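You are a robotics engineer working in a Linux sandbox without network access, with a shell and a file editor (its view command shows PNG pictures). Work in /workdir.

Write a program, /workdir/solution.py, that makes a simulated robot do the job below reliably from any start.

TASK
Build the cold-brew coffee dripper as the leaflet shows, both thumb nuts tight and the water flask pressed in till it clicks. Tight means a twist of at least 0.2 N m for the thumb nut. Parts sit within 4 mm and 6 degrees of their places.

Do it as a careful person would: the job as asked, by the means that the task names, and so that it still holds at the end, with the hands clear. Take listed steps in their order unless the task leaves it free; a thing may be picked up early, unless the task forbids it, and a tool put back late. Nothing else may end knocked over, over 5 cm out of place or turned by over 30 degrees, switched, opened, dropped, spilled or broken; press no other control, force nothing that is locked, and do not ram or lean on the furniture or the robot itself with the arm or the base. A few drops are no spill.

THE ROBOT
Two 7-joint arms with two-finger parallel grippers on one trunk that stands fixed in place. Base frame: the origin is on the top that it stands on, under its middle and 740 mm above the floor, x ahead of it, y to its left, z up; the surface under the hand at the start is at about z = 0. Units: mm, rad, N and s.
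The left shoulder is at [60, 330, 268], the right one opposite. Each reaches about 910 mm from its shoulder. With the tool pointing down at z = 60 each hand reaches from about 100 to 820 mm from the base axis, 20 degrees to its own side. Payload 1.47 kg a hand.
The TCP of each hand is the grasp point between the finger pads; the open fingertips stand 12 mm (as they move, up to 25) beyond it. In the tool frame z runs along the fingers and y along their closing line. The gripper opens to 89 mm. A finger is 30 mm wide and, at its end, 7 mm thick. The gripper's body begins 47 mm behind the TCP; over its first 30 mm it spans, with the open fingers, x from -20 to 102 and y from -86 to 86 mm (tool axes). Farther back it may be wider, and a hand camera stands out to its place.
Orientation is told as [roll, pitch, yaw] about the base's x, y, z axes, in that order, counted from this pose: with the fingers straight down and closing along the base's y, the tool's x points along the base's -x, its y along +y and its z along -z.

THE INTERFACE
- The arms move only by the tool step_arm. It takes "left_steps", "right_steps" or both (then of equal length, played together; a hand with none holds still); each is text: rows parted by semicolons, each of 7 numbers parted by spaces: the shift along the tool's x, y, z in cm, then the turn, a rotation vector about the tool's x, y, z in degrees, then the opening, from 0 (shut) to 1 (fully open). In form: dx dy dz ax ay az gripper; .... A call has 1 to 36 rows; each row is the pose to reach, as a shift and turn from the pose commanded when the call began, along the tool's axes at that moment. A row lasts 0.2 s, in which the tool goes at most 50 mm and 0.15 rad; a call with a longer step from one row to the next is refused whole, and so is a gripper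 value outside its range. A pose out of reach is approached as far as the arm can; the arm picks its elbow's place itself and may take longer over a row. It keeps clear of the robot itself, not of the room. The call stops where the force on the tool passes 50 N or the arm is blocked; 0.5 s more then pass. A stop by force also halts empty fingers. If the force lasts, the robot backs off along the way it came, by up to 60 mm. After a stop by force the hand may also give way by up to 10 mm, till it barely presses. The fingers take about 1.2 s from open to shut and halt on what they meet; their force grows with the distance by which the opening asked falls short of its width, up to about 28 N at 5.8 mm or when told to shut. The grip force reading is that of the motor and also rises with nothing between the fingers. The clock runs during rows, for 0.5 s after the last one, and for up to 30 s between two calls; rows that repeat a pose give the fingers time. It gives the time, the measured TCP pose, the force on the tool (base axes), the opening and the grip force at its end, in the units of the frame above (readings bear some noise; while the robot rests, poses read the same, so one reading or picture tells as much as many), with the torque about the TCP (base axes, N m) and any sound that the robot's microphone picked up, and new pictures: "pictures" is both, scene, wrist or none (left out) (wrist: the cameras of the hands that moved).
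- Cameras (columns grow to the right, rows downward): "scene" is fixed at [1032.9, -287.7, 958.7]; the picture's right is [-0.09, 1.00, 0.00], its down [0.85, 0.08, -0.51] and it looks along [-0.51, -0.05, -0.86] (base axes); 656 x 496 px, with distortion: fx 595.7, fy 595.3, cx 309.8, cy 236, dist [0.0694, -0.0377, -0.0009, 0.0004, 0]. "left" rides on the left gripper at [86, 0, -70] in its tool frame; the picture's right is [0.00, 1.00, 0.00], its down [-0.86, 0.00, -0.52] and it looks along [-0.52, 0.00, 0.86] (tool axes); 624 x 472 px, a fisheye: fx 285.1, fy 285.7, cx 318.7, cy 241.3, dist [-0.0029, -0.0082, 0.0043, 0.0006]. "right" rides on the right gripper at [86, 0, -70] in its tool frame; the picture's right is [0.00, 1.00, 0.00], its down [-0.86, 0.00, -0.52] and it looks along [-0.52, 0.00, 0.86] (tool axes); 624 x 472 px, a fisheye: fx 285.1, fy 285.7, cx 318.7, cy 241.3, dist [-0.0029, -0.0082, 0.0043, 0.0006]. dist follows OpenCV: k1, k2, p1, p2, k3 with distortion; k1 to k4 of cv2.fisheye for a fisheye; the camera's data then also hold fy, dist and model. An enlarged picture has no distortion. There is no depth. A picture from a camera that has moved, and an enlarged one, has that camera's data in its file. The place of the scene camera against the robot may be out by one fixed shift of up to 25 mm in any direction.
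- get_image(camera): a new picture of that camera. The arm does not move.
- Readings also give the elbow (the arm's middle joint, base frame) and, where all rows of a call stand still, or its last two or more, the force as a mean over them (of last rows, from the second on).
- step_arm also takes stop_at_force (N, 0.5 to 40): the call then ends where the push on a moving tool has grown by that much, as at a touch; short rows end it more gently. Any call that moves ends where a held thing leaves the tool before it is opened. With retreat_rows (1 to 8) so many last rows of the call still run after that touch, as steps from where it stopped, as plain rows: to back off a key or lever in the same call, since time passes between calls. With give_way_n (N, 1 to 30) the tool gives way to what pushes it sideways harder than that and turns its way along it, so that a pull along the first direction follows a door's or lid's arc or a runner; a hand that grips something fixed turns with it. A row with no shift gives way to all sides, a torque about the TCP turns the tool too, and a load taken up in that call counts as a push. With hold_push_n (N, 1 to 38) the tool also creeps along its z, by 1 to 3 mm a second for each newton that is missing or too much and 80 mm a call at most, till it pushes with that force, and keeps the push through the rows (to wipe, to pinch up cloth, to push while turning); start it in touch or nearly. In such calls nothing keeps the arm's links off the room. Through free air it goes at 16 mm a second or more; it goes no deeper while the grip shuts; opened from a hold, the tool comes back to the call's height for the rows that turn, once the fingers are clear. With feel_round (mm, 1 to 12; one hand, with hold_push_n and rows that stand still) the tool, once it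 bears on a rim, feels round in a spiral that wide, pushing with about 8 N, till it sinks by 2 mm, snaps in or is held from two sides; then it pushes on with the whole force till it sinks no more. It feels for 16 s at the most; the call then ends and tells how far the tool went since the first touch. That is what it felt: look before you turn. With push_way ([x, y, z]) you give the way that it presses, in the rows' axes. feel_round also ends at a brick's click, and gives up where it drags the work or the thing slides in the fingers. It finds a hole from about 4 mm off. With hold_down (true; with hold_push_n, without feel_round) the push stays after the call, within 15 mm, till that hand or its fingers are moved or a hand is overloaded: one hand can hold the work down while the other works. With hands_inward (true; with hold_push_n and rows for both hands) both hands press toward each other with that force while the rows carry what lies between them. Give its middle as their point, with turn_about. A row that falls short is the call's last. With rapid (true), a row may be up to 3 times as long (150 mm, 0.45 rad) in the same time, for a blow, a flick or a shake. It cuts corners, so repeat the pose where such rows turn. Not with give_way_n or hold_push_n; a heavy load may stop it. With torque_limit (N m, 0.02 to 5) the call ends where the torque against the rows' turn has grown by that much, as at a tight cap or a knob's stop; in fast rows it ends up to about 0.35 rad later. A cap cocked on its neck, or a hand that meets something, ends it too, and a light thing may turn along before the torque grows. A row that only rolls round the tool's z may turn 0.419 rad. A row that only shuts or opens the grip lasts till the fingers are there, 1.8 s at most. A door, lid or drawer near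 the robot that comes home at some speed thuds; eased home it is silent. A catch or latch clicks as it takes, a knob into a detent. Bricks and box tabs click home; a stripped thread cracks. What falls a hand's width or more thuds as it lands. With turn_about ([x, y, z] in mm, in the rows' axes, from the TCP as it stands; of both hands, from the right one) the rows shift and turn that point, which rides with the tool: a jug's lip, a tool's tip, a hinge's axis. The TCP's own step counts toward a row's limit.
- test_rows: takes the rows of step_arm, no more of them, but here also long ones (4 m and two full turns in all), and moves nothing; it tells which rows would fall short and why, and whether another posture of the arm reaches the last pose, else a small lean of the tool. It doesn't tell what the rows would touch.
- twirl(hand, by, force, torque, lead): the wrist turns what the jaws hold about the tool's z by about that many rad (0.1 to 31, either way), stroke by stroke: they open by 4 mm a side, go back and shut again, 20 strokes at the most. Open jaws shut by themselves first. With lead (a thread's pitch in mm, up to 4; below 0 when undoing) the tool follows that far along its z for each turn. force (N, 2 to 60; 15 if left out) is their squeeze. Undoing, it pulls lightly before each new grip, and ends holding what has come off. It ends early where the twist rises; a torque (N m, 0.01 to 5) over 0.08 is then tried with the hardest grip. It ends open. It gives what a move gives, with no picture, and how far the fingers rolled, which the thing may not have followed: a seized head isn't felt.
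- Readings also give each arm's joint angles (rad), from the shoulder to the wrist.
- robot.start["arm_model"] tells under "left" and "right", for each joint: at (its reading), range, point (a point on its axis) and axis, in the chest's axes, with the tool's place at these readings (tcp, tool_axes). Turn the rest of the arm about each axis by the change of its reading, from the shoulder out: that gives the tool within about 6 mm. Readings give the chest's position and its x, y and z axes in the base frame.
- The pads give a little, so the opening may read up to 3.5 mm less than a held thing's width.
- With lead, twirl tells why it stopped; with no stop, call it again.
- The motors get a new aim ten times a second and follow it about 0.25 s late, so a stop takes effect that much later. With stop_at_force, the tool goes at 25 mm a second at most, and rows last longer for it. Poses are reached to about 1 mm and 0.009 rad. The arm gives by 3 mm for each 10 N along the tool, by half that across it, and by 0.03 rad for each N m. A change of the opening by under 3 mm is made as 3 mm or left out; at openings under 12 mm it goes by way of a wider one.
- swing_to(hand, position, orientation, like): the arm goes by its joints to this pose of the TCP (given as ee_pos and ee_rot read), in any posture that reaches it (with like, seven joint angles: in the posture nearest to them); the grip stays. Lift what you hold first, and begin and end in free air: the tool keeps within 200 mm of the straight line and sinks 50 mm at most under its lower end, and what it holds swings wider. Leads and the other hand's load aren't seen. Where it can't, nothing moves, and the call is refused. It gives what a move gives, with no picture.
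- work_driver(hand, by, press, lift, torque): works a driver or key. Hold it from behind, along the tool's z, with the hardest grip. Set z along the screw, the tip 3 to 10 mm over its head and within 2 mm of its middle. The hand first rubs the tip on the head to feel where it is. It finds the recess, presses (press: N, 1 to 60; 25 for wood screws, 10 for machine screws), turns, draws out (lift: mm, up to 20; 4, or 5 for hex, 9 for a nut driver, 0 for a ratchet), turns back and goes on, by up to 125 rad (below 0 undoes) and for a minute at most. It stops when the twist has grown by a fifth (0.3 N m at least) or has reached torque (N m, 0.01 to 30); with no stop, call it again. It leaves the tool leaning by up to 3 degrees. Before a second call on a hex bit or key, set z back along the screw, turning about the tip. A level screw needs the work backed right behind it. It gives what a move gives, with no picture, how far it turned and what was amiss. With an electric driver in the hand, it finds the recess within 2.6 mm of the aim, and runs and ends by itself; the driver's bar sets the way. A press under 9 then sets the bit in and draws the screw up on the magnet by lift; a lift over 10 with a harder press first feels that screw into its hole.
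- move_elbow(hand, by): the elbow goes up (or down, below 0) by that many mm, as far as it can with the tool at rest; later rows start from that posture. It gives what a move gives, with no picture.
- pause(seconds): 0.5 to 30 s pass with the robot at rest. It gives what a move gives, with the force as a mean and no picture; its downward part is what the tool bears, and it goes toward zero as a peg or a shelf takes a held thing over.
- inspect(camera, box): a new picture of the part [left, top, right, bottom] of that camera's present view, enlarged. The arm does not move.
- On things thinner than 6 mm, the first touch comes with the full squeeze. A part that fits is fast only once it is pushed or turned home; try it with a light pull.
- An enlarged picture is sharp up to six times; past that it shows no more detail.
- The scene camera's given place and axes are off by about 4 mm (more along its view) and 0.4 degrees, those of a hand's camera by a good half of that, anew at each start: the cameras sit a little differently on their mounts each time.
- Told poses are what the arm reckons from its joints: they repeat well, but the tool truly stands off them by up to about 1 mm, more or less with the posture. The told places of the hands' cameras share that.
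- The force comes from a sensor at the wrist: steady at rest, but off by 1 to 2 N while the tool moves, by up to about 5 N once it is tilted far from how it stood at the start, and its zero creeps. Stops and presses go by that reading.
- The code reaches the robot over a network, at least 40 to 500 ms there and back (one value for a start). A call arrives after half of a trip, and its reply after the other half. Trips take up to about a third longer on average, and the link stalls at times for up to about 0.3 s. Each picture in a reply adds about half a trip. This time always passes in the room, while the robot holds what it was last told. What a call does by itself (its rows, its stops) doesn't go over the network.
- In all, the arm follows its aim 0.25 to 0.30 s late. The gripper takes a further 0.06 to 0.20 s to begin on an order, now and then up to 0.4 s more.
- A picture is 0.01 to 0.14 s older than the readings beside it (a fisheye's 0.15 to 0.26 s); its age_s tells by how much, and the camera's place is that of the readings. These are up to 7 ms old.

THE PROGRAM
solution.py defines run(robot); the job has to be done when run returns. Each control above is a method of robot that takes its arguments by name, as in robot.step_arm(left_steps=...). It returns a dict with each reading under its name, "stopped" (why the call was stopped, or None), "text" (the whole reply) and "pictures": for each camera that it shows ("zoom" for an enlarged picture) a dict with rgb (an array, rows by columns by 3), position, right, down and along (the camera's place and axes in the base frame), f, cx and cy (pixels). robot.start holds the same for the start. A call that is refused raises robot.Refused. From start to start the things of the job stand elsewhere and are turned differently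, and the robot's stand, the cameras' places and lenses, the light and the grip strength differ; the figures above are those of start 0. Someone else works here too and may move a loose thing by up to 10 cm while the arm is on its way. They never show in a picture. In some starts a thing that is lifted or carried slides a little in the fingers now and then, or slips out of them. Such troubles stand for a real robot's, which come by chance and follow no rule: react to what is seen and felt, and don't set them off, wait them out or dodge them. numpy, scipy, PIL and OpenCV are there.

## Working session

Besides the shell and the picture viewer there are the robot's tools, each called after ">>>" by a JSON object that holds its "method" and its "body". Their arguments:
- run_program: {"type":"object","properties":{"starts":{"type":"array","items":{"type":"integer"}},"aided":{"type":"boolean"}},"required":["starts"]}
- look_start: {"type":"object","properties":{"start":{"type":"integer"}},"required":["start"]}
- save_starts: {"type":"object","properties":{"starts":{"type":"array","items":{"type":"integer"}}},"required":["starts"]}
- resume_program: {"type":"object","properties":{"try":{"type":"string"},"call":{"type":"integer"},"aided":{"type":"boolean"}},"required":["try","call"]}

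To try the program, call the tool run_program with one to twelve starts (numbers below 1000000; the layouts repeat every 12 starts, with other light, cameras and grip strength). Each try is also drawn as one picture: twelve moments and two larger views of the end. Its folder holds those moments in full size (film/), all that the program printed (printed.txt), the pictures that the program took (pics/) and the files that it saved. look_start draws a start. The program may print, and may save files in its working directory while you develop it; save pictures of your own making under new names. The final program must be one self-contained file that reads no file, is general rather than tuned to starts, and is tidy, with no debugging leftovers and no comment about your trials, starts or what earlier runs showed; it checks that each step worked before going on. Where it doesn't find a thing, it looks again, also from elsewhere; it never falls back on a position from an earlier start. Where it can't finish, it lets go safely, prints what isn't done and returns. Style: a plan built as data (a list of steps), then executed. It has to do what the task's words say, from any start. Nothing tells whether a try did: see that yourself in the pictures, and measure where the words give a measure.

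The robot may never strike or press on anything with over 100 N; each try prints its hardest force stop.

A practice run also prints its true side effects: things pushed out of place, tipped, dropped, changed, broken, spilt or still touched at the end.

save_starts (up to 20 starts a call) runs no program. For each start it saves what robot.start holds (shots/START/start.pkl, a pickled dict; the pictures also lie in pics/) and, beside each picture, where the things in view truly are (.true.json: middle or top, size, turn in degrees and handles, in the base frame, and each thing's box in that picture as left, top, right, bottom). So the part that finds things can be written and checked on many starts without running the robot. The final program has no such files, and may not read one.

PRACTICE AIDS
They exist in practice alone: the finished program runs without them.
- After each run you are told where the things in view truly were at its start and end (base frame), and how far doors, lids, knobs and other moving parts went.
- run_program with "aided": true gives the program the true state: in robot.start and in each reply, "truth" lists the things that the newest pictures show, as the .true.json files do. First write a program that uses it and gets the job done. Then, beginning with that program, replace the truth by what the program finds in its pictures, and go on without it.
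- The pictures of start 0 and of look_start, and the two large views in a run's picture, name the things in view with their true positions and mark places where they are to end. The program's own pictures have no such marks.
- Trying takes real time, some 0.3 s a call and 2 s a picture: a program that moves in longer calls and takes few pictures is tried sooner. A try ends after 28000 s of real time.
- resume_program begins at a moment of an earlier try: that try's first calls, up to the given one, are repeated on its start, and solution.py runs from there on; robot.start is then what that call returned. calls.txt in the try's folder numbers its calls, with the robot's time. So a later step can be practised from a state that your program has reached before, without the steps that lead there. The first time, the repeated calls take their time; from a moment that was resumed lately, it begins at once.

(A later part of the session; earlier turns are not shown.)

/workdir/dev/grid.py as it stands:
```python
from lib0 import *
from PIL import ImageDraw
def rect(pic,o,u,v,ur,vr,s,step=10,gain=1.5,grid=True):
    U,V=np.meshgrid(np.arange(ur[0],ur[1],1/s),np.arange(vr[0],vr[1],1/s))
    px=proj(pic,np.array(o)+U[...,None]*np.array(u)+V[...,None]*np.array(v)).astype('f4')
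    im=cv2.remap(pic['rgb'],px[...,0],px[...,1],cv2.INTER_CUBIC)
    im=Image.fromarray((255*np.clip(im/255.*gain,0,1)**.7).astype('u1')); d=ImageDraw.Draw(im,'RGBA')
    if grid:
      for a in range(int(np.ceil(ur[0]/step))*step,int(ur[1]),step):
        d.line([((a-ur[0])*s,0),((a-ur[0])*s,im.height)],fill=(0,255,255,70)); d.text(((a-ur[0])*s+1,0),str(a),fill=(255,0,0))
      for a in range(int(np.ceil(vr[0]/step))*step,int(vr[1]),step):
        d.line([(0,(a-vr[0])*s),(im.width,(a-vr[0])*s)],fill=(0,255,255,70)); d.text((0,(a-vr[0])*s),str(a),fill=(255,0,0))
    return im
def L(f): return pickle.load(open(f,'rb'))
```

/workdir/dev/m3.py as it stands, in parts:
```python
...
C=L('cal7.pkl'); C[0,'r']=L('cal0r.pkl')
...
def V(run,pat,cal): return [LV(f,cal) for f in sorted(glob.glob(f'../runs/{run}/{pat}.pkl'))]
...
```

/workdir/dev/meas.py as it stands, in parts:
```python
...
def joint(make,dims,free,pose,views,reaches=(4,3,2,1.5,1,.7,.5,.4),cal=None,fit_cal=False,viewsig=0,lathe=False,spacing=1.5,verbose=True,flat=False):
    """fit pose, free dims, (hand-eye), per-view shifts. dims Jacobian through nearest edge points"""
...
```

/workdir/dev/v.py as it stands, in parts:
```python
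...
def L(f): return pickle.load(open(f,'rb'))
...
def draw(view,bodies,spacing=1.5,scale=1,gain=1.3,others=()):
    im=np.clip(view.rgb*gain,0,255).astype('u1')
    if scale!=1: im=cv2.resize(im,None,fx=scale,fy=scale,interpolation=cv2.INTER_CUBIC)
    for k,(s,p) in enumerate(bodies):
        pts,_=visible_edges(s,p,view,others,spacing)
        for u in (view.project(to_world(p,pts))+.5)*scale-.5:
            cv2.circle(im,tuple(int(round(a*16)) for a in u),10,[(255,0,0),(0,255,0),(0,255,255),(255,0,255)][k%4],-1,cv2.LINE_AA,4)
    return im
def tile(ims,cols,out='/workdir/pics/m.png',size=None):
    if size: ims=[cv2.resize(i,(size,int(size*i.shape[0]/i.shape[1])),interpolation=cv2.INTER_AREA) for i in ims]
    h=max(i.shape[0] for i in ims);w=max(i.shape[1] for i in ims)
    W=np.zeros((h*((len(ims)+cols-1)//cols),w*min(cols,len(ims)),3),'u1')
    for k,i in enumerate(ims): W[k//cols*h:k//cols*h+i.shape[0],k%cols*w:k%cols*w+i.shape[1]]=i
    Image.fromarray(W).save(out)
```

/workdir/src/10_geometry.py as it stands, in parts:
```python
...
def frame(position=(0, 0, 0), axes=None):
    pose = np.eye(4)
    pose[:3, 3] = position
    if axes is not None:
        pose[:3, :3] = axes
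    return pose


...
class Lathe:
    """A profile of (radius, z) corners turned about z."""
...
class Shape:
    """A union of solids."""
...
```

```bash
cd /workdir && cat dev/t5.py dev/sv.py dev/survey0.py dev/v.py dev/fv.py dev/t8.py dev/meas.py tt.py; python3 tt.py | head -40
```

```text
from sv import *
REF=L('ref.pkl')
def grey_of(vs,board):
    rng=np.random.default_rng(0); p=to_world(board,np.c_[rng.uniform(-360,360,1500),rng.uniform(-160,160,1500),np.full(1500,11)])
    return np.median(np.vstack([v.sample(tones(v,.8),v.project(p[v.shows(p)])) for v in vs]),0)
def one(s):
    V,P,info=calibrated(s); out=[]
    vs=[v for v in V if v.tag=='wide' and v.cam=='right']; g=grey_of(vs,BP)
    for v in vs: v.grey=g
    ref=[Body(BYNAME[n],p) for n,p,a in REF[s]]; board=[b for b in ref if b.kind is BOARD][0]
    known=[Body(TABLE,board.pose),board,Body(FIXTURES,board.pose),*[b for b in ref if b.kind is LEAFLET],*ROBOT]
    t=time.time(); poll=Poll(vs,board.pose,(530,340),[b for b in known if b.kind is LEAFLET]); out.append('%d poll %.1f'%(s,time.time()-t))
    for k,n in ((PLINTH,1),(WIDE_SHELF,1),(NARROW_SHELF,1),(POST,1),(POST,1),(FLASK,1),(LID,1),(GLASS,1),(CARAFE,1),(VALVE,1),(NUT,1),(NUT,1),(SIEVE,1)):
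        t=time.time(); res=[]
        for sp in poll.spots(k,known,n+3):
            m,p,ma,ag=recognise(k,vs,sp,known)
            if p is None: continue
            b=Body(k,p); r=min([r for r in ref if r.kind is k],key=lambda r:np.linalg.norm(r.middle-b.middle))
            ax=0 if k.folds==2 else 2; an=np.degrees(angle_between(p[:3,ax],r.pose[:3,ax])); an=min(an,180-an) if k.folds==2 else an
            res.append((m,np.linalg.norm(r.middle-b.middle),an,b,ma,ag))
            if sum(r[0]>1.35 for r in res)>=1: break
        best=sorted(res,key=lambda r:-r[0])[:n]
        known+=[r[3] for r in best]
        out.append('  %s %-13s %4.1fs '%('BAD' if len(best)<n or any(r[1]>3 or r[2]>6 for r in best) else '   ',k.name,time.time()-t)+' | '.join('%.2f %.0f %.0f (%.2f %.2f)'%(r[:3]+r[4:]) for r in res))
    return '\n'.join(out)
if __name__=='__main__':
    from multiprocessing import Pool
    for r in Pool(2).imap(one,[int(a) for a in sys.argv[1:]]): print(r)
from v import *
def load(run):
    out=[]
    for e in L(f'/workdir/runs/{run}/survey.pkl'):
        pic=dict(rgb=cv2.imdecode(e['png'],1),f=e['f'][0],fy=e['f'][1],cx=e['c'][0],cy=e['c'][1],model=e['model'],dist=e['dist'])
        blinds=[(b.shape,b.pose,3.0) for b in ROBOT]
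        for s,(pose,q,gap) in e['arms'].items():
            blinds.append((hand(gap).shape,pose,1.2) if s==e['cam'] else (Shape(Balls(*whole_arm(s,q))),np.eye(4),15.))
        if e['cam']!='scene': e['camera'][:3,3]=to_world(e['arms'][e['cam']][0],(85.65,0,-70.3))
        v=View(pic,e['camera'],blinds,USUAL_GREY); v.tag=e['tag']; v.cam=e['cam']; out.append(v)
    return out
import json,time
RUNS={int(r.split('start')[1])%12:r.split('/')[-1] for r in glob.glob('/workdir/runs/009_*')+glob.glob('/workdir/runs/010_*')}
KINDS={'stepped post':POST,'small carafe':CARAFE,'wide shelf':WIDE_SHELF,'narrow shelf':NARROW_SHELF,'grounds glass':GLASS,'drip sieve':SIEVE,'drip valve':VALVE,'flask lid':LID,'thumb nut':NUT,'water flask':FLASK,'dripper plinth':PLINTH,'dripper leaflet':LEAFLET,'dripper parts board':BOARD}
BYNAME={k.name:k for k in [*KINDS.values(),FIXTURES]}
BP=frame((396,-226,0),spin(2,np.radians(135)))
def truth(s):
    out=[]
    for c in ('scene','left','right'):
        for t in json.load(open(f'/workdir/shots/{s}/pics/000_{c}.true.json'))['things']:
            if t['name'] in KINDS and not any(o['centre']==t['centre'] for o in out): out.append(t)
    return out
def calibrated(s):
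    V=load(RUNS[s]); P=frame((354,-269,11),BP[:3,:3]); info={}
    for cam in ('right','left'):
        vs=[v for v in V if v.tag=='cal' and v.cam==cam]
        cor=Belief(np.eye(4),3,.007); b=Belief(P,(5,5,5),(.003,.003,.05)) if cam=='right' else Belief(P,1,.003)
        a,=fit([(PLINTH.shape,b)],vs,(),(7,5,3,2,1.2,.8,.6),[.3]*len(vs),cor)
        info[cam]=(a,b.pose,cor.departure)
        if cam=='right': P=b.pose
        for v in V:
            if v.cam==cam and v.tag!='cal': v.camera=v.camera@cor.pose
    return V,P,info
import pickle
def run(robot):
    bodies=[]
    rig=Rig(robot,bodies)
    B=frame((396,-226,0),spin(2,np.radians(135)))
    truth={t['name']:t for t in robot.start['truth']}
    lf=truth.get('dripper leaflet',{'centre':[380,-680,0],'yaw':135})
    board=Body(BOARD,B); plinth=Body(PLINTH,frame((354,-269,11),B[:3,:3]))
    bodies+=[board,plinth,Body(LEAFLET,frame((*lf['centre'][:2],0),spin(2,np.radians(lf['yaw']))))]
    crowd=Body(Kind('x',Shape(block(900,520,0,0,0,90))),B)
    bodies.append(crowd)
    log=[]
    def keep(tag,cam,v):
        if v is None: return
        log.append(dict(tag=tag,cam=cam,png=cv2.imencode('.png',v.rgb)[1],f=v.focal,c=v.centre,model=v.model,dist=v.dist,camera=v.camera,arms={s:(a.pose,a.joints,a.gap) for s,a in rig.arms.items()}))
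    for cam in rig.lenses: keep('start',cam,rig.view(cam,rig.lenses[cam]))
    R,Lf=rig.arms['right'],rig.arms['left']
    def park(arm):
        s=1 if arm.side=='left' else -1
        pose=frame((250,520,330) if s>0 else (130,-600,400),spin(2,np.radians(90 if s>0 else 90))@POINTING_DOWN)
        rig.swing(arm,rig.planner.good_postures(arm.side,pose)[0][1])
    def look(arm,pt,d,el,az):
        q=rig.planner.vantage(arm,np.array(pt,float),d,np.radians(el),np.radians(az),[crowd,plinth,board])
        if q is None: print('no vantage',pt); return False
        t0=rig.robot.pause(seconds=.5)['time']; q0=arm.joints
        try: rig.swing(arm,q)
        except Setback as e: print(e); return False
        print(arm.side,np.round(pt),arm.pose[:3,3].round(),np.abs(q-arm.joints).max().round(2),np.abs(q-q0).max().round(2),round(rig.robot.pause(seconds=.5)['time']-t0,1))
        return True
    park(Lf)
    pp=to_world(plinth.pose,plinth.shape.corners)
    for el,az in ((80,180),(55,225),(55,135),(55,45),(55,-45)):
        if look(R,plinth.middle,290,el,az):
            keep('cal','right',rig.close_up('right',pp)); keep('wide','right',rig.picture('right'))
    for (u,v),el,az in (((-250,-90),75,180),((50,-130),70,200),((290,-70),70,-90),((290,130),65,0),((290,0),50,45),((230,130),50,100)):
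        if look(R,to_world(B,(u,v,20)),330,el,az):
            keep('wide','right',rig.picture('right'))
    park(R)
    keep('wide','scene',rig.picture('scene'))
    for u in (-280,0,280):
        for v in (-120,130):
            keep('tile','scene',rig.close_up('scene',to_world(B,np.array([(u+a*170,v+b*150,z) for a in (-1,1) for b in (-1,1) for z in (0,70)]))))
    for el,az in ((70,135),(50,90),(50,180),(50,45)):
        if look(Lf,plinth.middle,290,el,az):
            keep('cal','left',rig.close_up('left',pp)); keep('wide','left',rig.picture('left'))
    pickle.dump(log,open('survey.pkl','wb'))
import sys,glob,pickle
from PIL import Image, ImageDraw
exec(''.join(open(f).read() for f in sorted(glob.glob('/workdir/src/*.py'))))
np.set_printoptions(precision=3,suppress=True,linewidth=160)
def L(f): return pickle.load(open(f,'rb'))
def told(p): return frame(p['position'],Rotation.from_matrix(np.array([p['right'],p['down'],p['along']]).T).as_matrix())
def draw(view,bodies,spacing=1.5,scale=1,gain=1.3,others=()):
    im=np.clip(view.rgb*gain,0,255).astype('u1')
    if scale!=1: im=cv2.resize(im,None,fx=scale,fy=scale,interpolation=cv2.INTER_CUBIC)
    for k,(s,p) in enumerate(bodies):
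        pts,_=visible_edges(s,p,view,others,spacing)
        for u in (view.project(to_world(p,pts))+.5)*scale-.5:
            cv2.circle(im,tuple(int(round(a*16)) for a in u),10,[(255,0,0),(0,255,0),(0,255,255),(255,0,255)][k%4],-1,cv2.LINE_AA,4)
    return im
def tile(ims,cols,out='/workdir/pics/m.png',size=None):
    if size: ims=[cv2.resize(i,(size,int(size*i.shape[0]/i.shape[1])),interpolation=cv2.INTER_AREA) for i in ims]
    h=max(i.shape[0] for i in ims);w=max(i.shape[1] for i in ims)
    W=np.zeros((h*((len(ims)+cols-1)//cols),w*min(cols,len(ims)),3),'u1')
    for k,i in enumerate(ims): W[k//cols*h:k//cols*h+i.shape[0],k%cols*w:k%cols*w+i.shape[1]]=i
    Image.fromarray(W).save(out)
"""fv.py run cols idx... : overlay logged fits"""
from sv import *
def getfit(run,i,F={}):
    if run not in F: F[run]=L(glob.glob(f'/workdir/runs/{run}*/fits.pkl')[0])
    e=F[run][i]; vs=[]
    for w in e['views']:
        pic=dict(rgb=cv2.imdecode(w['png'],1),f=w['f'][0],fy=w['f'][1],cx=w['c'][0],cy=w['c'][1],model=w['model'],dist=w['dist'])
        blinds=[]
        for s,(pose,q,gap) in e['arms'].items():
            if np.linalg.norm(pose[:3,3]-w['camera'][:3,3])<130: blinds.append((hand(gap).shape,pose,1.2))
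        vs.append(View(pic,w['camera'],blinds,w['grey']))
    return e,vs
if __name__=='__main__':
    ims=[]
    for i in sys.argv[3:]:
        e,vs=getfit(sys.argv[1],int(i))
        for v in vs[:2]:
            im=draw(v,[(BYNAME[n].shape,p) for n,p,*_ in e['items']],2.5)
            cv2.putText(im,f"{i} {e['tag']} "+' '.join('%.2f'%a for a in e['ag']),(4,16),0,.55,(255,255,0),1,cv2.LINE_AA); ims.append(im)
    tile(ims,int(sys.argv[2]))
from fv import *
def restore(run,i,held=None):
    e,vs=getfit(run,i); s=int(glob.glob(f'/workdir/runs/{run}*')[0].split('start')[1])
    names={k.name:k for k in globals().values() if isinstance(k,Kind)}
    bodies=[Body(names[n],p) for n,p in e['bodies']]
    st=L(f'/workdir/shots/{s%12}/start.pkl'); arms={k:Arm(k,st) for k in SIDES}; pl=Planner(bodies,arms)
    for k,(pose,q,gap) in e['arms'].items():
        a=arms[k]; a.pose,a.joints,a.gap=pose,q,gap
        for b in bodies:
            if b.kind.grip and abs(gap-b.kind.grip[2])<4 and np.linalg.norm(b.middle-pose[:3,3])<60: a.held=b; a.grip=inverse(pose)@b.pose
    return e,vs,bodies,pl,arms
if __name__=='__main__':
    e,vs,bodies,pl,arms=restore('012',11); a=arms['right']
    P=[b for b in bodies if b.kind is PLINTH][0]
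    v=pl.placing('right',a.held,[Seat(P.pose@frame((-SPAN,0,8)),28)],a.grip)
    print(a.joints,v.lift_joints,v.pose,v.cost)
    t=time.time(); r=pl.route(a,v.lift_joints); print(r,time.time()-t,[tool_pose('right',q)[:3,3] for q in r])
from v import *
from scipy.optimize import least_squares
def corners_of(shape): return shape
def joint(make,dims,free,pose,views,reaches=(4,3,2,1.5,1,.7,.5,.4),cal=None,fit_cal=False,viewsig=0,lathe=False,spacing=1.5,verbose=True,flat=False):
    """fit pose, free dims, (hand-eye), per-view shifts. dims Jacobian through nearest edge points"""
    dims=dict(dims); cal=np.eye(4) if cal is None else cal.copy(); nv=len(views); off=np.zeros((nv,3))
    for reach in reaches:
        shape=make(**dims); rows=[];res=[];wts=[];pix=[];vid=[]
        alts=[make(**{**dims,k:dims[k]+.05}) for k in free] if reach<=1.5 else []
        for i,v in enumerate(views):
            v.camera=shifted(v.told@cal,off[i])
            eye=to_local(pose,v.eye)
            pts,tan=visible_edges(shape,pose,v,(),spacing)
            if len(pts)<5: continue
            W=to_world(pose,pts); n,d,px,w=v.match_edges(W,tan@pose[:3,:3].T,reach)
            J=np.zeros((len(W),12+3*nv+len(free)))
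            J[:,:3]=n; J[:,3:6]=np.cross(W-pose[:3,3],n)
            J[:,6:9]=-n@v.camera[:3,:3]; J[:,9:12]=-np.cross(W-v.eye,n)@v.camera[:3,:3]; J[:,12+3*i:15+3*i]=-n
            from scipy.spatial import cKDTree
            def near(s):
                a,b=(np.vstack(z) for z in zip(*[q.edges(eye,.25) for q in s.solids]))
                j=cKDTree(np.hstack([a,2*np.abs(b)])).query(np.hstack([pts,2*np.abs(tan)]))[1]
                e=a[j]-pts; e-=b[j]*np.sum(e*(b[j]+tan*np.sign(np.sum(b[j]*tan,1))[:,None])/2,1)[:,None]
                return np.sum(e@pose[:3,:3].T*n,1)
            if alts:
                b0=near(shape)
                for k,a in enumerate(alts): J[:,12+3*nv+k]=np.clip((near(a)-b0)/.05,-2,2)
            rows.append(J);res.append(d);wts.append(w);pix.append(px);vid.append(np.full(len(d),i))
        J=np.vstack(rows);d=np.concatenate(res);w=np.concatenate(wts);px=np.concatenate(pix);vid=np.concatenate(vid)
        prior=np.r_[[1e-4]*3,[1e-1]*3,[1/9 if fit_cal else 1e12]*3,[1e4 if fit_cal else 1e16]*3,[1/viewsig**2 if viewsig and reach<2 else 1e12]*(3*nv),[1e-1]*len(free)]
        if flat: prior[3:5]=1e14
        P=np.diag(prior)
        if lathe: P[3:6,3:6]+=1e12*np.outer(pose[:3,2],pose[:3,2])
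        cur=np.zeros(len(prior)); cur[12:12+3*nv]=off.ravel()
        x=np.zeros(len(prior))
        for it in range(8):
            sig=np.maximum(px*.5,reach/3*.8**it); e=d-J@x; ww=w/(1+(e/sig)**2)**2/(px*1.5)**2
            H=J.T@(J*ww[:,None])+P; x=np.linalg.solve(H,J.T@(ww*d)-P@cur)
        pose=frame(pose[:3,3]+x[:3],turn(x[3:6])@pose[:3,:3]); cal=cal@frame(x[6:9],turn(x[9:12])); off+=x[12:12+3*nv].reshape(-1,3)
        for k,n in enumerate(free): dims[n]+=np.clip(x[12+3*nv+k],-1,1)
    e=d-J@x
    for i,v in enumerate(views): v.camera=shifted(v.told@cal,off[i])
    if verbose:
        sd=np.sqrt(np.diag(np.linalg.inv(H)))
        print('pose',pose[:3,3],np.degrees(Rotation.from_matrix(pose[:3,:3]).as_euler('xyz')),'inl',np.mean(w*(np.abs(e)<px)).round(2),'medres px',np.median(np.abs(e/px)[w>.5]).round(2))
        if fit_cal: print('cal',cal[:3,3],np.degrees(turn_vector(cal[:3,:3])))
        if viewsig: print('off',off.round(2).tolist())
        if free: print(' '.join('%s=%.2f(%.2f)'%(n,dims[n],sd[12+3*nv+k]) for k,n in enumerate(free)))
    return pose,dims,cal
def LV(f,cal=np.eye(4)):
    p=L(f); v=View(p,told(p)@cal); v.told=told(p); v.pic=p; return v
import json,sys,pickle
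for s in range(12):
    T={}
    d=pickle.load(open(f'shots/{s}/start.pkl','rb'))
    print('start',s, d['left_ee_pos'],d['right_ee_pos'], d['pictures']['scene']['position'])
    for t in sorted(json.load(open(f'shots/{s}/pics/000_scene.true.json'))['things'],key=lambda t:t['name']):
        print('   %-20s'%t['name'],t['centre'],t['size'],t['yaw'],t['tilt'])
start 0 [462.0, -18.3, 364.9] [404.9, -496.9, 285.1] [1032.9 -287.7  958.7]
   drip sieve           [378.0, 0.0, 31.0] [46.0, 46.0, 40.0] -56.0 0
   drip valve           [170.0, -218.0, 34.0] [42.0, 42.0, 46.0] -98.0 0
   dripper leaflet      [377.0, -683.0, 133.0] [420.0, 193.0, 265.0] 137.0 0
   dripper parts board  [396.0, -226.0, 20.0] [740.0, 340.0, 39.0] 135.0 0
   dripper plinth       [354.0, -269.0, 30.0] [210.0, 110.0, 38.0] 135.0 0
   flask lid            [77.0, -112.0, 26.0] [58.0, 58.0, 30.0] 15.0 0
   grounds glass        [225.0, -95.0, 46.0] [55.0, 55.0, 70.0] 175.0 0
   narrow shelf         [587.0, -474.0, 24.0] [190.0, 54.0, 10.0] -135.0 0
   small carafe         [196.0, -309.0, 44.0] [58.0, 58.0, 79.0] 161.0 13
   stepped post         [438.0, -184.0, 27.0] [16.0, 16.0, 246.0] 51.0 90
   stepped post         [484.0, -138.0, 27.0] [16.0, 16.0, 246.0] 51.0 90
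   thumb nut            [709.0, -375.0, 19.0] [27.0, 27.0, 16.0] -100.0 0
   thumb nut            [697.0, -249.0, 8.0] [27.0, 27.0, 16.0] 62.0 0
   water flask          [200.0, 70.0, 40.0] [58.0, 58.0, 85.0] -165.0 90
   wide shelf           [509.0, -396.0, 24.0] [190.0, 74.0, 10.0] -135.0 0
start 1 [317.2, -43.7, 370.3] [346.9, -539.1, 354.1] [1160.2 -420.4  878.4]
   drip sieve           [185.0, -153.0, 31.0] [46.0, 46.0, 40.0] -174.0 0
   drip valve           [246.0, 11.0, 34.0] [42.0, 42.0, 46.0] -59.0 0
   dripper leaflet      [402.0, -713.0, 133.0] [420.0, 193.0, 265.0] 140.0 0
   dripper parts board  [396.0, -226.0, 20.0] [740.0, 340.0, 39.0] 135.0 0
   dripper plinth       [354.0, -269.0, 30.0] [210.0, 110.0, 38.0] 135.0 0
   flask lid            [113.0, -85.0, 26.0] [58.0, 58.0, 30.0] 135.0 0
   grounds glass        [262.0, -85.0, 46.0] [55.0, 55.0, 70.0] 135.0 0
   narrow shelf         [587.0, -474.0, 24.0] [190.0, 54.0, 10.0] -135.0 0
   small carafe         [127.0, -230.0, 45.0] [58.0, 58.0, 79.0] -125.0 17
   stepped post         [438.0, -184.0, 27.0] [16.0, 16.0, 246.0] 51.0 90
   stepped post         [484.0, -138.0, 27.0] [16.0, 16.0, 246.0] 51.0 90
   thumb nut            [450.0, -21.0, 8.0] [27.0, 27.0, 16.0] 45.0 0
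   thumb nut            [629.0, -232.0, 19.0] [27.0, 27.0, 16.0] 2.0 0
   water flask          [328.0, -30.0, 40.0] [58.0, 58.0, 85.0] 175.0 90
   wide shelf           [509.0, -396.0, 24.0] [190.0, 74.0, 10.0] -135.0 0
start 2 [463.0, -5.3, 355.0] [440.2, -495.8, 264.8] [1072.7 -215.2  901.5]
   drip sieve           [456.0, -25.0, 27.0] [46.0, 46.0, 40.0] -176.0 23
   drip valve           [356.0, 86.0, 17.0] [42.0, 42.0, 46.0] 23.0 67
   dripper leaflet      [388.0, -686.0, 133.0] [420.0, 193.0, 265.0] 137.0 0
   dripper parts board  [396.0, -226.0, 20.0] [740.0, 340.0, 39.0] 135.0 0
   dripper plinth       [354.0, -269.0, 30.0] [210.0, 110.0, 38.0] 135.0 0
   flask lid            [149.0, -45.0, 26.0] [58.0, 58.0, 30.0] 82.0 0
   grounds glass        [203.0, 93.0, 46.0] [55.0, 55.0, 70.0] 11.0 0
```

View /workdir/start0/pics/000_scene.png

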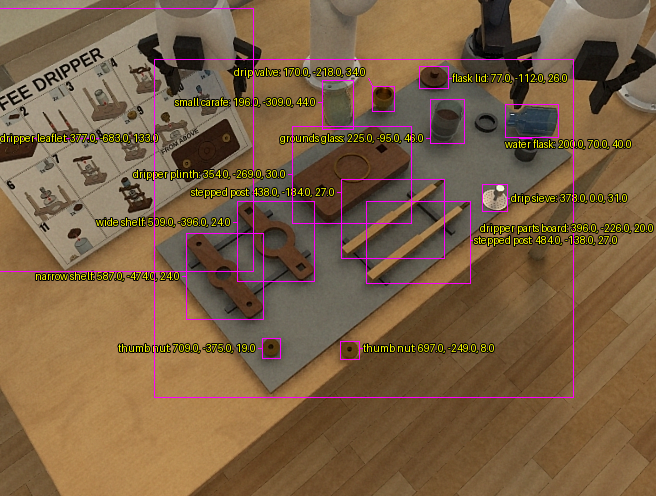

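```bash
cd /workdir && ls runs; ./lg 013 | tail -30; ls runs/007*/ | head -80; cat dev/m4.py dev/m5.py
```

```text
002_start1
003_start0
005_start0
006_start0
007_start10
007_start9
008_start0
009_start0
009_start13
010_start11
010_start15
010_start18
010_start2
010_start20
010_start22
010_start4
010_start5
010_start7
010_start9
011_start0
012_start0
013_start0
   [113] t233 step_arm r {5, 'saf': 15} -> [225.0, -95.8, 121.3] F[-0.1, 0.0, -1.4] g54.8  
  fit#31 held | 0.94 [-0.2  -0.14  0.16] [-0. -0.  0.]
  fit#32 gauge | 0.68 [ 0.06 -1.2   1.25] [-1.4  0.9 -0. ] | motion [ 0.6  -0.82 -2.42] [ 0.4  0.1 -0.1] [0.9  0.86 0.9  0.66 0.88]
miss [ -0.15  -0.58 -35.83] h 72.83 turn 1.47
   [118] t242 step_arm r {8, 'saf': 5} -> [353.5, -270.0, 225.5] F[-0.1, 0.0, -1.2] g54.8  
  fit#33 gauge | 0.76 [ 0.52 -1.04  0.26] [-1.8 -0.2  0. ] | motion [ 0.35 -0.69 -0.85] [0.3 0.2 0. ] [0.92 0.82 0.77 0.77 0.94]
miss [ -0.13  -0.21 -10.39] h 37.39 turn 0.52
   [120] t245 step_arm r {3, 'saf': 5} -> [354.2, -270.2, 215.6] F[0.1, 0.0, -1.1] g54.8  
  fit#34 gauge | 0.58 [ 0.63  0.39 -0.55] [-0.3  0.3  0. ] | motion [ 0.66 -0.58  0.1 ] [ 0.1  0.1 -0. ] [0.91 0.81 0.   0.41 0.94]
miss [ 2.19 -0.41 -1.4 ] h 26.40 turn 1.15
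   [122] t247 step_arm r {1, 'saf': 5} -> [355.0, -271.4, 214.1] F[-0.1, 0.0, -1.1] g54.8  
   [123] t252 step_arm r {22, 'saf': 5} -> [356.1, -271.0, 189.1] F[-0.4, 0.1, 0.3] g54.8 row 21 TOUCH 
stop at -0.29 [-0.4  0.1  0.3]
   [125] t257 step_arm r {7, 'saf': 8} -> [355.3, -272.3, 248.9] F[-0.2, -0.1, -0.5] g81.1  
  fit#35 gauge | 0.94 [1.93 0.33 0.45] [-0.3 -0.3  0. ] | motion [-0.75  0.35 -0.16] [ 0.  -0.2  0.1] [0.95 0.91 0.92 0.92 0.94]
DONE grounds glass [-0.66 -0.49  0.52] 0.11
===== sieve
  fit#36 track | 0.76 [ 0.24  3.32 -8.23] [-0.7 -1.4 -0. ]
   [131] t296 step_arm r {4, 'saf': 6} -> [378.3, 4.1, 90.7] F[0.0, 0.1, -0.2] g42.0  
  fit#37 track | 0.78 [0.4  0.14 1.36] [-0.1  0.1 -0. ]
   [133] t300 step_arm r {9, 'saf': 6} -> [378.5, 3.2, 56.4] F[0.0, 0.1, -0.3] g42.0  
   [135] t304 step_arm r {5, 'saf': 15} -> [377.7, 4.4, 107.0] F[0.1, 0.0, -0.8] g15.6  
  fit#38 held | 0.77 [-0.29 -1.64  1.77] [ 0.1  0.6 -0. ]
Traceback (most recent call last):
  File "solution.py", line 1774, in run
    LOG.say('=====',step.name); b.install(step)
                                ~~~~~~~~~^^^^^^
  File "solution.py", line 1694, in install
    raise Setback("no placing")
<run_path>.Setback: no placing
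runs/007_start10/:
calls.txt
carafe1.pkl
carafe1.png
carafe2.pkl
carafe2.png
film
film.png
flask1.pkl
flask1.png
flask2.pkl
flask2.png
foot0.pkl
foot0.png
foot1.pkl
foot1.png
foot2.pkl
foot2.png
foot3.pkl
foot3.png
glass0.pkl
glass0.png
glass1.pkl
glass1.png
glass2.pkl
glass2.png
glass3.pkl
glass3.png
glass4.pkl
glass4.png
lcal0.pkl
lcal0.png
lcal1.pkl
lcal1.png
lcal2.pkl
lcal2.png
lcal3.pkl
lcal3.png
lid0.pkl
lid0.png
lid1.pkl
lid1.png
narrow0.pkl
narrow0.png
narrow1.pkl
narrow1.png
narrow2.pkl
narrow2.png
narrow3.pkl
narrow3.png
nut0.pkl
nut0.png
nut1.pkl
nut1.png
nut2.pkl
nut2.png
pics
post0.pkl
post0.png
post1.pkl
post1.png
post2.pkl
post2.png
post3.pkl
post3.png
printed.txt
rcal0.pkl
rcal0.png
rcal1.pkl
rcal1.png
rcal2.pkl
rcal2.png
rcal3.pkl
rcal3.png
rcal4.pkl
rcal4.png
solution.py
stud0.pkl
stud0.png
stud1.pkl
from m3 import *
def nut(r,ri,zc,H): return Shape(Lathe([(ri,0),(9,0),(9,zc),(r,zc),(r,H),(ri,H)]))
def lid(rp,zp,r,zd,rk,rt,zt,H): return Shape(Lathe([(0,0),(rp,0),(rp,zp),(r,zp),(r,zd-1),(r-1,zd),(rk,zd),(rt,zt),(rt-2,H),(0,H)],plain=(5,)))
def shelf(l,w,c,boss,hole,sx,s,t): return Shape(Slab([shelf_outline(l,w,c,boss),circle(hole),rectangle(s,s,sx),rectangle(s,s,-sx)],0,t))
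def shelf2(l,w,c,boss,hole,sx,s,t): return Shape(Slab([shelf_outline(l,w,c,boss),circle(hole),circle(s,sx),circle(s,-sx)],0,t))
def post(a,b,z1,z2,r,H): return Shape(Slab([rectangle(a,a)],0,z1),Slab([rectangle(b,b)],z1,z2),Lathe([(0,z2),(r,z2),(r,H-1.2),(r-1.2,H),(0,H)],plain=(1,)))
ims=[]
def do(mk,D,P,vs,cal,free=None,lathe=False,show=(0,1),r0=(4,3,2,2)):
    P,_,_=joint(mk,D,[],P,vs,cal=cal,lathe=lathe,reaches=r0,verbose=False)
    P,D2,_=joint(mk,D,free or list(D),P,vs,cal=cal,lathe=lathe,reaches=(1.5,1.5,1.5,1.5,1,1,.6,.5,.4),viewsig=.3,spacing=1)
    ims.extend(draw(vs[k],[(mk(**D2),P)],2) for k in show)
c=C[10,'r']
do(nut,dict(r=13.6,ri=4.2,zc=3,H=16),frame([674,-348,11.5]),V('007_start10','nut?',c),c,['r','ri','zc'],True,(1,))
do(lid,dict(rp=26,zp=5,r=29,zd=13,rk=8,rt=10,zt=28,H=30),frame([166.8,-249.1,8.2],Rotation.from_euler('xyz',[14.1,-13.4,-2],degrees=True).as_matrix()),V('007_start10','lid?',c),c,['rp','zp','r','zd','rk','rt','zt'],True,(0,),(1,))
do(shelf,dict(l=190,w=34,c=8,boss=37,hole=23,sx=75,s=14,t=10),frame([509,-396,19],spin(2,np.pi/4)),V('007_start10','wide?',c),c,show=(1,))
do(shelf2,dict(l=190,w=34,c=8,boss=27,hole=13.5,sx=75,s=4.7,t=10),frame([587,-474,19],spin(2,np.pi/4)),V('007_start10','narrow?',c),c,show=(1,))
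a=heading(np.radians(135)); R=np.stack([np.cross(Z,a),Z,a],1)
do(post,dict(a=16,b=13,z1=124,z2=223,r=4,H=246),frame(np.array([484,-138,27])-123*a,R),V('007_start10','post?',c)+V('007_start10','stud?',c)+V('007_start10','foot?',c),c,show=(1,5))
c=C[0,'r']
vs=V('005_start0','carafe',c)+V('006_start0','cal[467]',c); mk,D,_=M['carafe']; D=dict(r=29,zb=50,rn=22,zn=69,rl=24,H=79)
do(mk,D,init(mk(**D),[196.5,-309.5,44.5],13,vs),vs,c,None,True,(0,1))
tile(ims,4,size=480)
from m3 import *
from grid import rect
c=C[10,'r']; u=heading(np.radians(135)); v=np.cross(Z,u); o=np.array([396.9,-226.2,0])
def pic(f,cal):
    p=L(f); T=told(p)@cal; p=dict(p); p['position']=T[:3,3]; p['right'],p['down'],p['along']=T[:3,:3].T; return p
ims=[np.array(rect(pic('../runs/007_start10/post0.pkl',c),o+19*Z,u,-v,(-150,150),(-10,190),2.2,20,1.0)),
 np.array(rect(pic('../runs/007_start10/wide0.pkl',c),o+19*Z,u,-v,(-330,-100),(-170,50),2.2,20,1.0)),
 np.array(rect(pic('../runs/007_start10/narrow0.pkl',c),o+19*Z,u,-v,(-400,-180),(-170,50),2.2,20,1.0))]
d=L('../shots/0/start.pkl')
ims.append(np.array(rect(d['pictures']['scene'],o+11*Z,u,-v,(-560,560),(-400,330),.6,50,1.0)))
ims.append(np.array(rect(pic('../runs/005_start0/rings.pkl',np.eye(4)),o+39*Z,u,-v,(200,400),(-20,180),2.2,20,1.0)))
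tile(ims,3)
```

```bash
cd /workdir/dev && ls ../runs/007_start9 ../runs/005_start0 | grep -i siev; python3 fv.py 013 3 36 37 38
```

```text
sieve.pkl
sieve.png
sieve_f.pkl
sieve_f.png
sieve0.pkl
sieve0.png
sieve1.pkl
sieve1.png
sieve2.pkl
sieve2.png
sieve3.pkl
sieve3.png
sieve4.pkl
sieve4.png
```

View /workdir/pics/m.png

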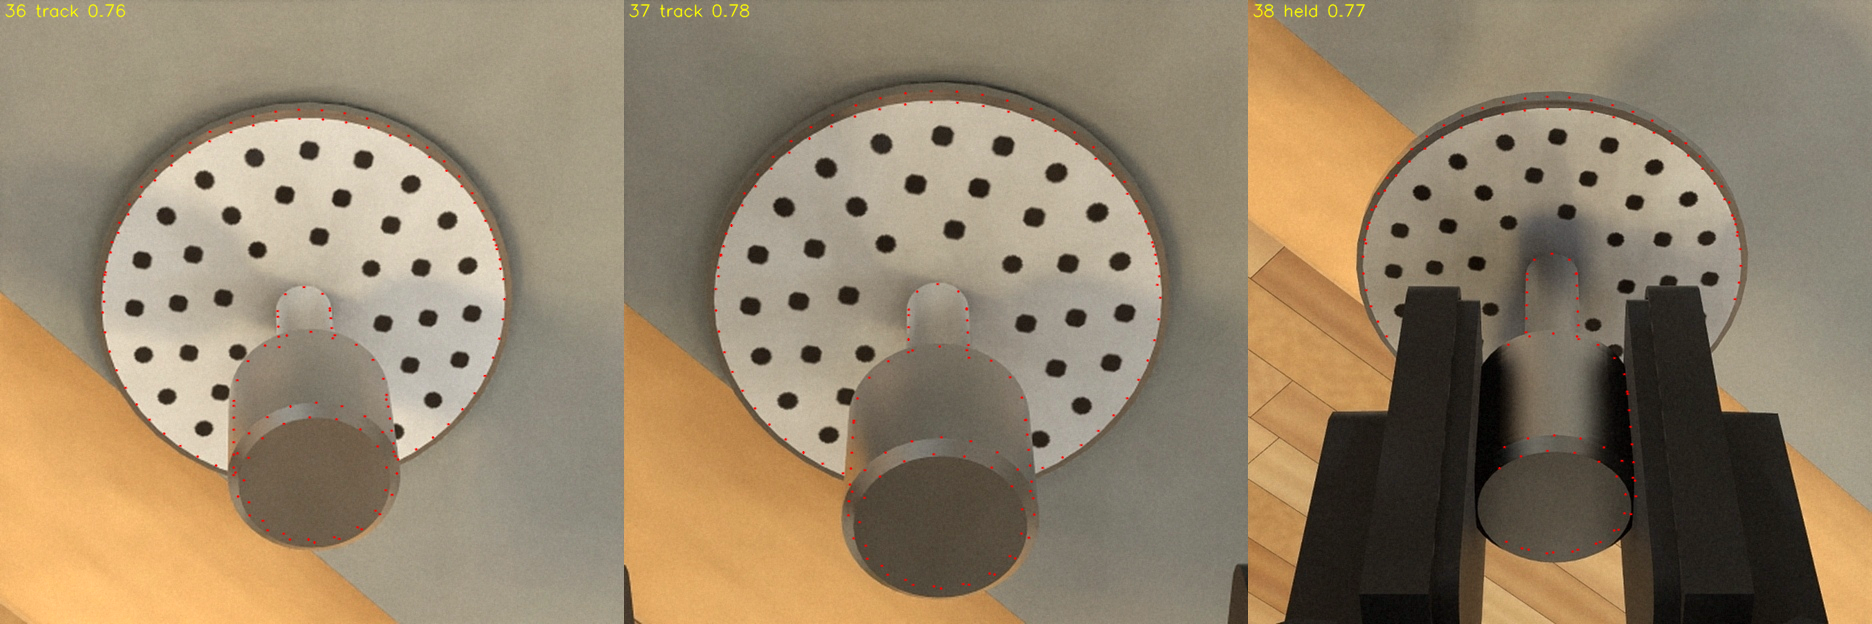

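```bash
cd /workdir/dev && cat m3.py | head -40; python3 -c "
from v import *
tile([L(f'../runs/007_start9/sieve{k}.pkl')['rgb'] for k in range(5)],3,size=500)"; cd ..; python3 tt.py | grep -i "start\|sieve" | awk '{printf "%s ", $0; if (NR%2==0) print ""}' | cut -c1-8,60-200
```

```text
from meas import *
C=L('cal7.pkl'); C[0,'r']=L('cal0r.pkl')
def sphere(n):
    k=np.arange(n)+.5; z=1-2*k/n; a=k*np.pi*(3-5**.5); r=np.sqrt(1-z*z); return np.stack([r*np.cos(a),r*np.sin(a),z],1)
def score(shape,pose,vs,reach):
    s=[]
    for v in vs:
        p,t=visible_edges(shape,pose,v,(),3)
        if len(p)<5: continue
        n,d,px,w=v.match_edges(to_world(pose,p),t@pose[:3,:3].T,reach); s.append(np.mean(w*np.exp(-(d/reach*2)**2)))
    return np.mean(s)
def init(shape,c,tilt,vs):
    best=[]
    for az in np.arange(0,360,10) if tilt else [0]:
        R=turn_onto(Z,heading(np.radians(az),np.radians(90-tilt))); P=frame(np.array(c)-R@shape.middle,R)
        best.append((score(shape,P,vs,3),P))
    return max(best,key=lambda b:b[0])[1]
def V(run,pat,cal): return [LV(f,cal) for f in sorted(glob.glob(f'../runs/{run}/{pat}.pkl'))]
M={}
def valve(n,rs,zs,rc,ri,d,H): return Shape(Lathe([(0,0),(1.5,0),(3,n),(rs,n),(rs,zs),(rc,zs),(rc,H),(ri,H),(ri,H-d),(0,H-d)]))
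M['valve']=valve,dict(n=8,rs=12,zs=27,rc=20.5,ri=15.3,d=15,H=46),[('007_start10','valve?',(10,'l'),[330,96,23],95),('007_start9','valve?',(9,'l'),[255,9,34],0)]
def flask(rn,zn,zb,r,ri,H): return Shape(Lathe([(0,0),(rn,0),(rn,zn),(r,zb),(r,H),(ri,H),(ri,zb+2),(0,zb+2)],plain=(6,)))
M['flask']=flask,dict(rn=15,zn=17,zb=27,r=29,ri=26.5,H=85),[('007_start9','flask?',(9,'l'),[306,-76,40],90)]
def glass(rf,zf,r,ri,zc,H): return Shape(Lathe([(0,0),(rf,0),(rf,zf),(r,zf),(r,H),(ri,H),(ri,zc),(0,zc)]))
M['glass']=glass,dict(rf=22,zf=22,r=27.5,ri=24.5,zc=44,H=70),[('007_start9','glass?',(9,'l'),[157,156,28],90),('007_start10','glass?',(10,'l'),[331,0,46],0)]
def carafe(r,zb,rn,zn,rl,H): return Shape(Lathe([(0,0),(r,0),(r,zb),(rn,zn),(rl,H),(rl-2,H),(rn-2,zn),(r-2,zb),(r-2,3),(0,3)],plain=(2,3,6,7,8)))
M['carafe']=carafe,dict(r=29,zb=52,rn=21.5,zn=68,rl=23.5,H=79),[('007_start10','carafe?',(10,'l'),[210,-170,50],0)]
def lid(rp,zp,r,zd,rk,rt,H): return Shape(Lathe([(0,0),(rp,0),(rp,zp),(r,zp),(r,zd-1),(r-1,zd),(rk,zd),(rt,H-2),(rt-2,H),(0,H)],plain=(5,)))
M['lid']=lid,dict(rp=26,zp=7,r=29,zd=13,rk=8,rt=9,H=30),[('007_start10','lid?',(10,'r'),[163,-252,22],20)]
def sieve(r,zd,rs,zk,rk,H): return Shape(Lathe([(0,0),(r,0),(r,zd),(rs,zd),(rs,zk),(rk,zk),(rk,H-1),(rk-1,H),(0,H)]))
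M['sieve']=sieve,dict(r=23,zd=3,rs=3,zk=24,rk=7.5,H=40),[('007_start9','sieve?',(9,'l'),[340,29,31],0)]
def nut(r,ri,H): return Shape(Lathe([(ri,0),(r,0),(r,H),(ri,H)]))
M['nut']=nut,dict(r=13,ri=4.1,H=16),[('007_start10','nut?',(10,'r'),[673,-348,19],0)]
if __name__=='__main__':
  ims=[]
  for n in sys.argv[1:]:
    mk,D,sets=M[n]
    for run,pat,ck,c,tilt in sets:
        vs=V(run,pat,C[ck]); print(n,run,len(vs))
        P=init(mk(**D),c,tilt,vs)
start 0 9 -287.7  958.7]    drip sieve           [378.0, 0.0, 31.0] [46.0, 46.0, 40.0] -56.0 0 
start 1 2 -420.4  878.4]    drip sieve           [185.0, -153.0, 31.0] [46.0, 46.0, 40.0] -174.0 0 
start 2  -215.2  901.5]    drip sieve           [456.0, -25.0, 27.0] [46.0, 46.0, 40.0] -176.0 23 
start 3 6 -488.6  944.3]    drip sieve           [403.0, 32.0, 26.0] [46.0, 46.0, 40.0] 128.0 19 
start 4 7 -517.6  899.6]    drip sieve           [368.0, 2.0, 31.0] [46.0, 46.0, 40.0] -92.0 0 
start 5  433.2 987.7]    drip sieve           [160.0, 96.0, 25.0] [46.0, 46.0, 40.0] -120.0 16 
start 6 9 -363.7  840.1]    drip sieve           [211.0, 93.0, 31.0] [46.0, 46.0, 40.0] -66.0 0 
start 7 8 -246.9  986.3]    drip sieve           [126.0, -122.0, 31.0] [46.0, 46.0, 40.0] -61.0 0 
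start 8 2 -278.7  683.9]    drip sieve           [130.0, 48.0, 27.0] [46.0, 46.0, 40.0] 14.0 27 
start 9 7 -380.2 1263.8]    drip sieve           [340.0, 29.0, 31.0] [46.0, 46.0, 40.0] 12.0 0 
start 10.  -330.9 1066.1]    drip sieve           [172.0, 92.0, 27.0] [46.0, 46.0, 40.0] -72.0 23 
start 117 -305.7 1262.1]    drip sieve           [368.0, 11.0, 31.0] [46.0, 46.0, 40.0] 165.0 0 
```

View /workdir/pics/m.png

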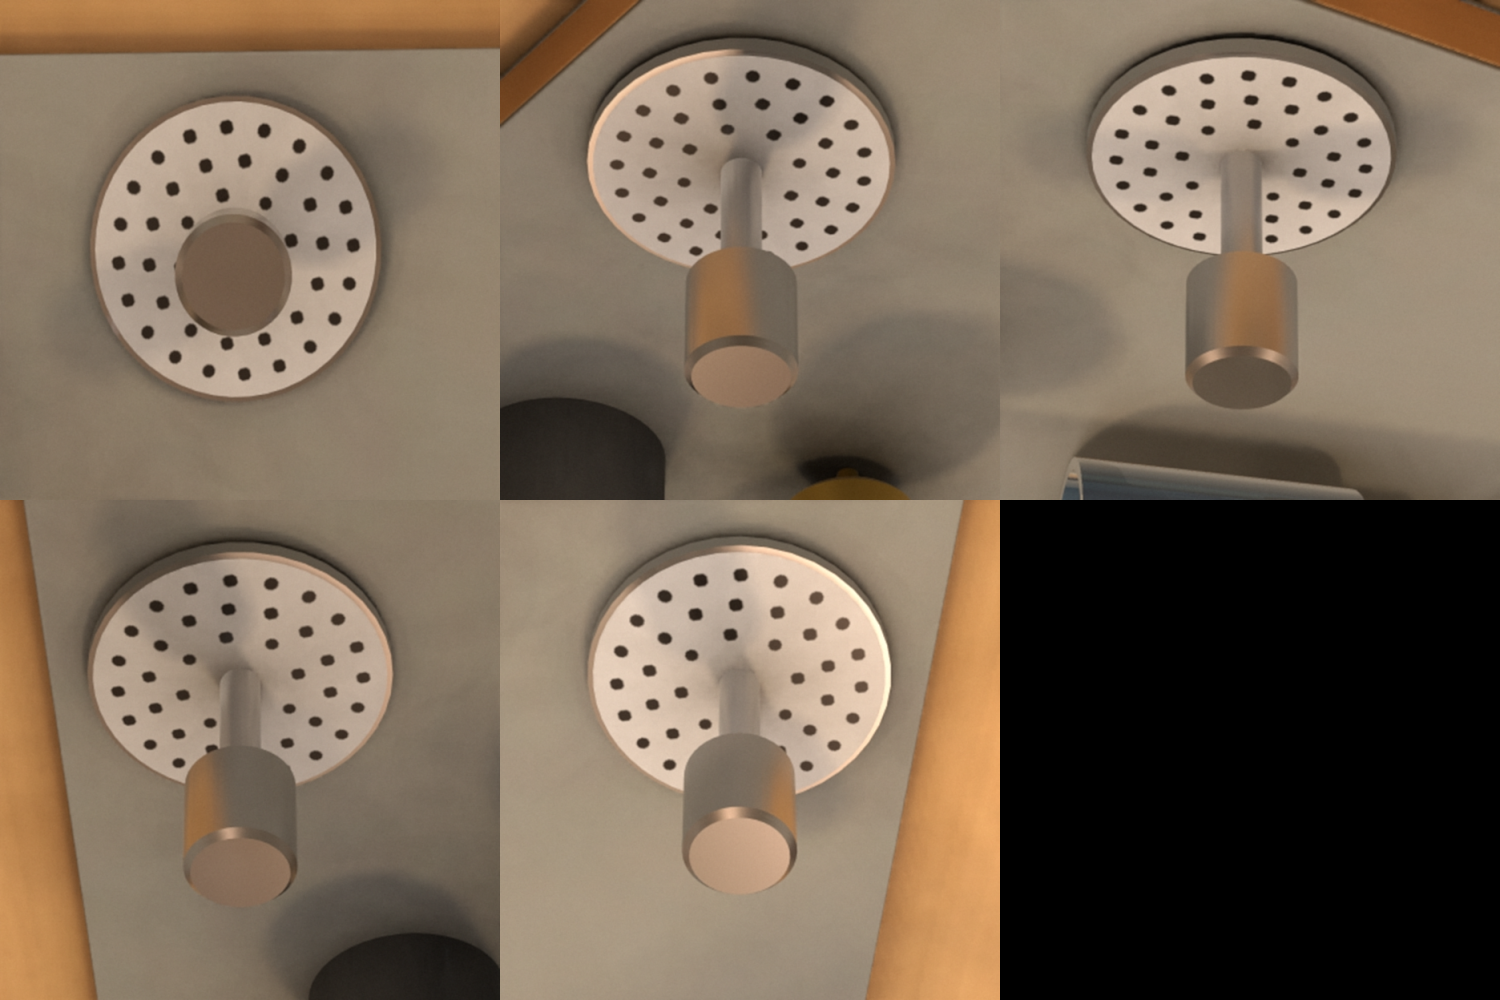

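```bash
cd /workdir/dev && cat > m6.py <<'E'
from m3 import *
def sv(r,zc,rw,zd,rs,zk,rk,zt,rt,H): return Shape(Lathe([(0,0),(r,0),(r,zc),(rw,zd),(rs,zd),(rs,zk),(rk,zk),(rk,zt),(rt,H),(0,H)]))
c=C[9,'l']; vs=V('007_start9','sieve?',c); D=dict(r=23,zc=2.2,rw=22.2,zd=3,rs=3,zk=24,rk=8,zt=39,rt=7,H=40)
P=frame([340,29,11])
P,_,_=joint(sv,D,[],P,vs,cal=c,lathe=True,reaches=(4,3,2,1.5),verbose=True,flat=True)
P,D,_=joint(sv,D,['r','zc','rw','zd','rs','zk','rk','zt','rt'],P,vs,cal=c,lathe=True,reaches=(1,1,.8,.6,.5,.4,.4),viewsig=.3,spacing=1,flat=True)
tile([draw(v,[(sv(**D),P)],2) for v in vs[1:4]],3)
E
python3 m6.py
```

```text
pose [339.449  28.167  11.15 ] [-0.  0.  0.] inl 0.21 medres px 2.63
pose [339.561  28.102  10.932] [-0.  0. -0.] inl 0.73 medres px 0.34
off [[0.23, -0.29, 0.15], [0.06, 0.23, -0.23], [-0.5, 0.41, -0.41], [-0.01, -0.17, 0.02], [0.22, -0.18, 0.47]]
r=22.90(0.02) zc=2.72(0.03) rw=22.12(0.02) zd=3.13(0.03) rs=3.01(0.02) zk=23.84(0.05) rk=8.04(0.02) zt=38.91(0.04) rt=7.06(0.02)
```

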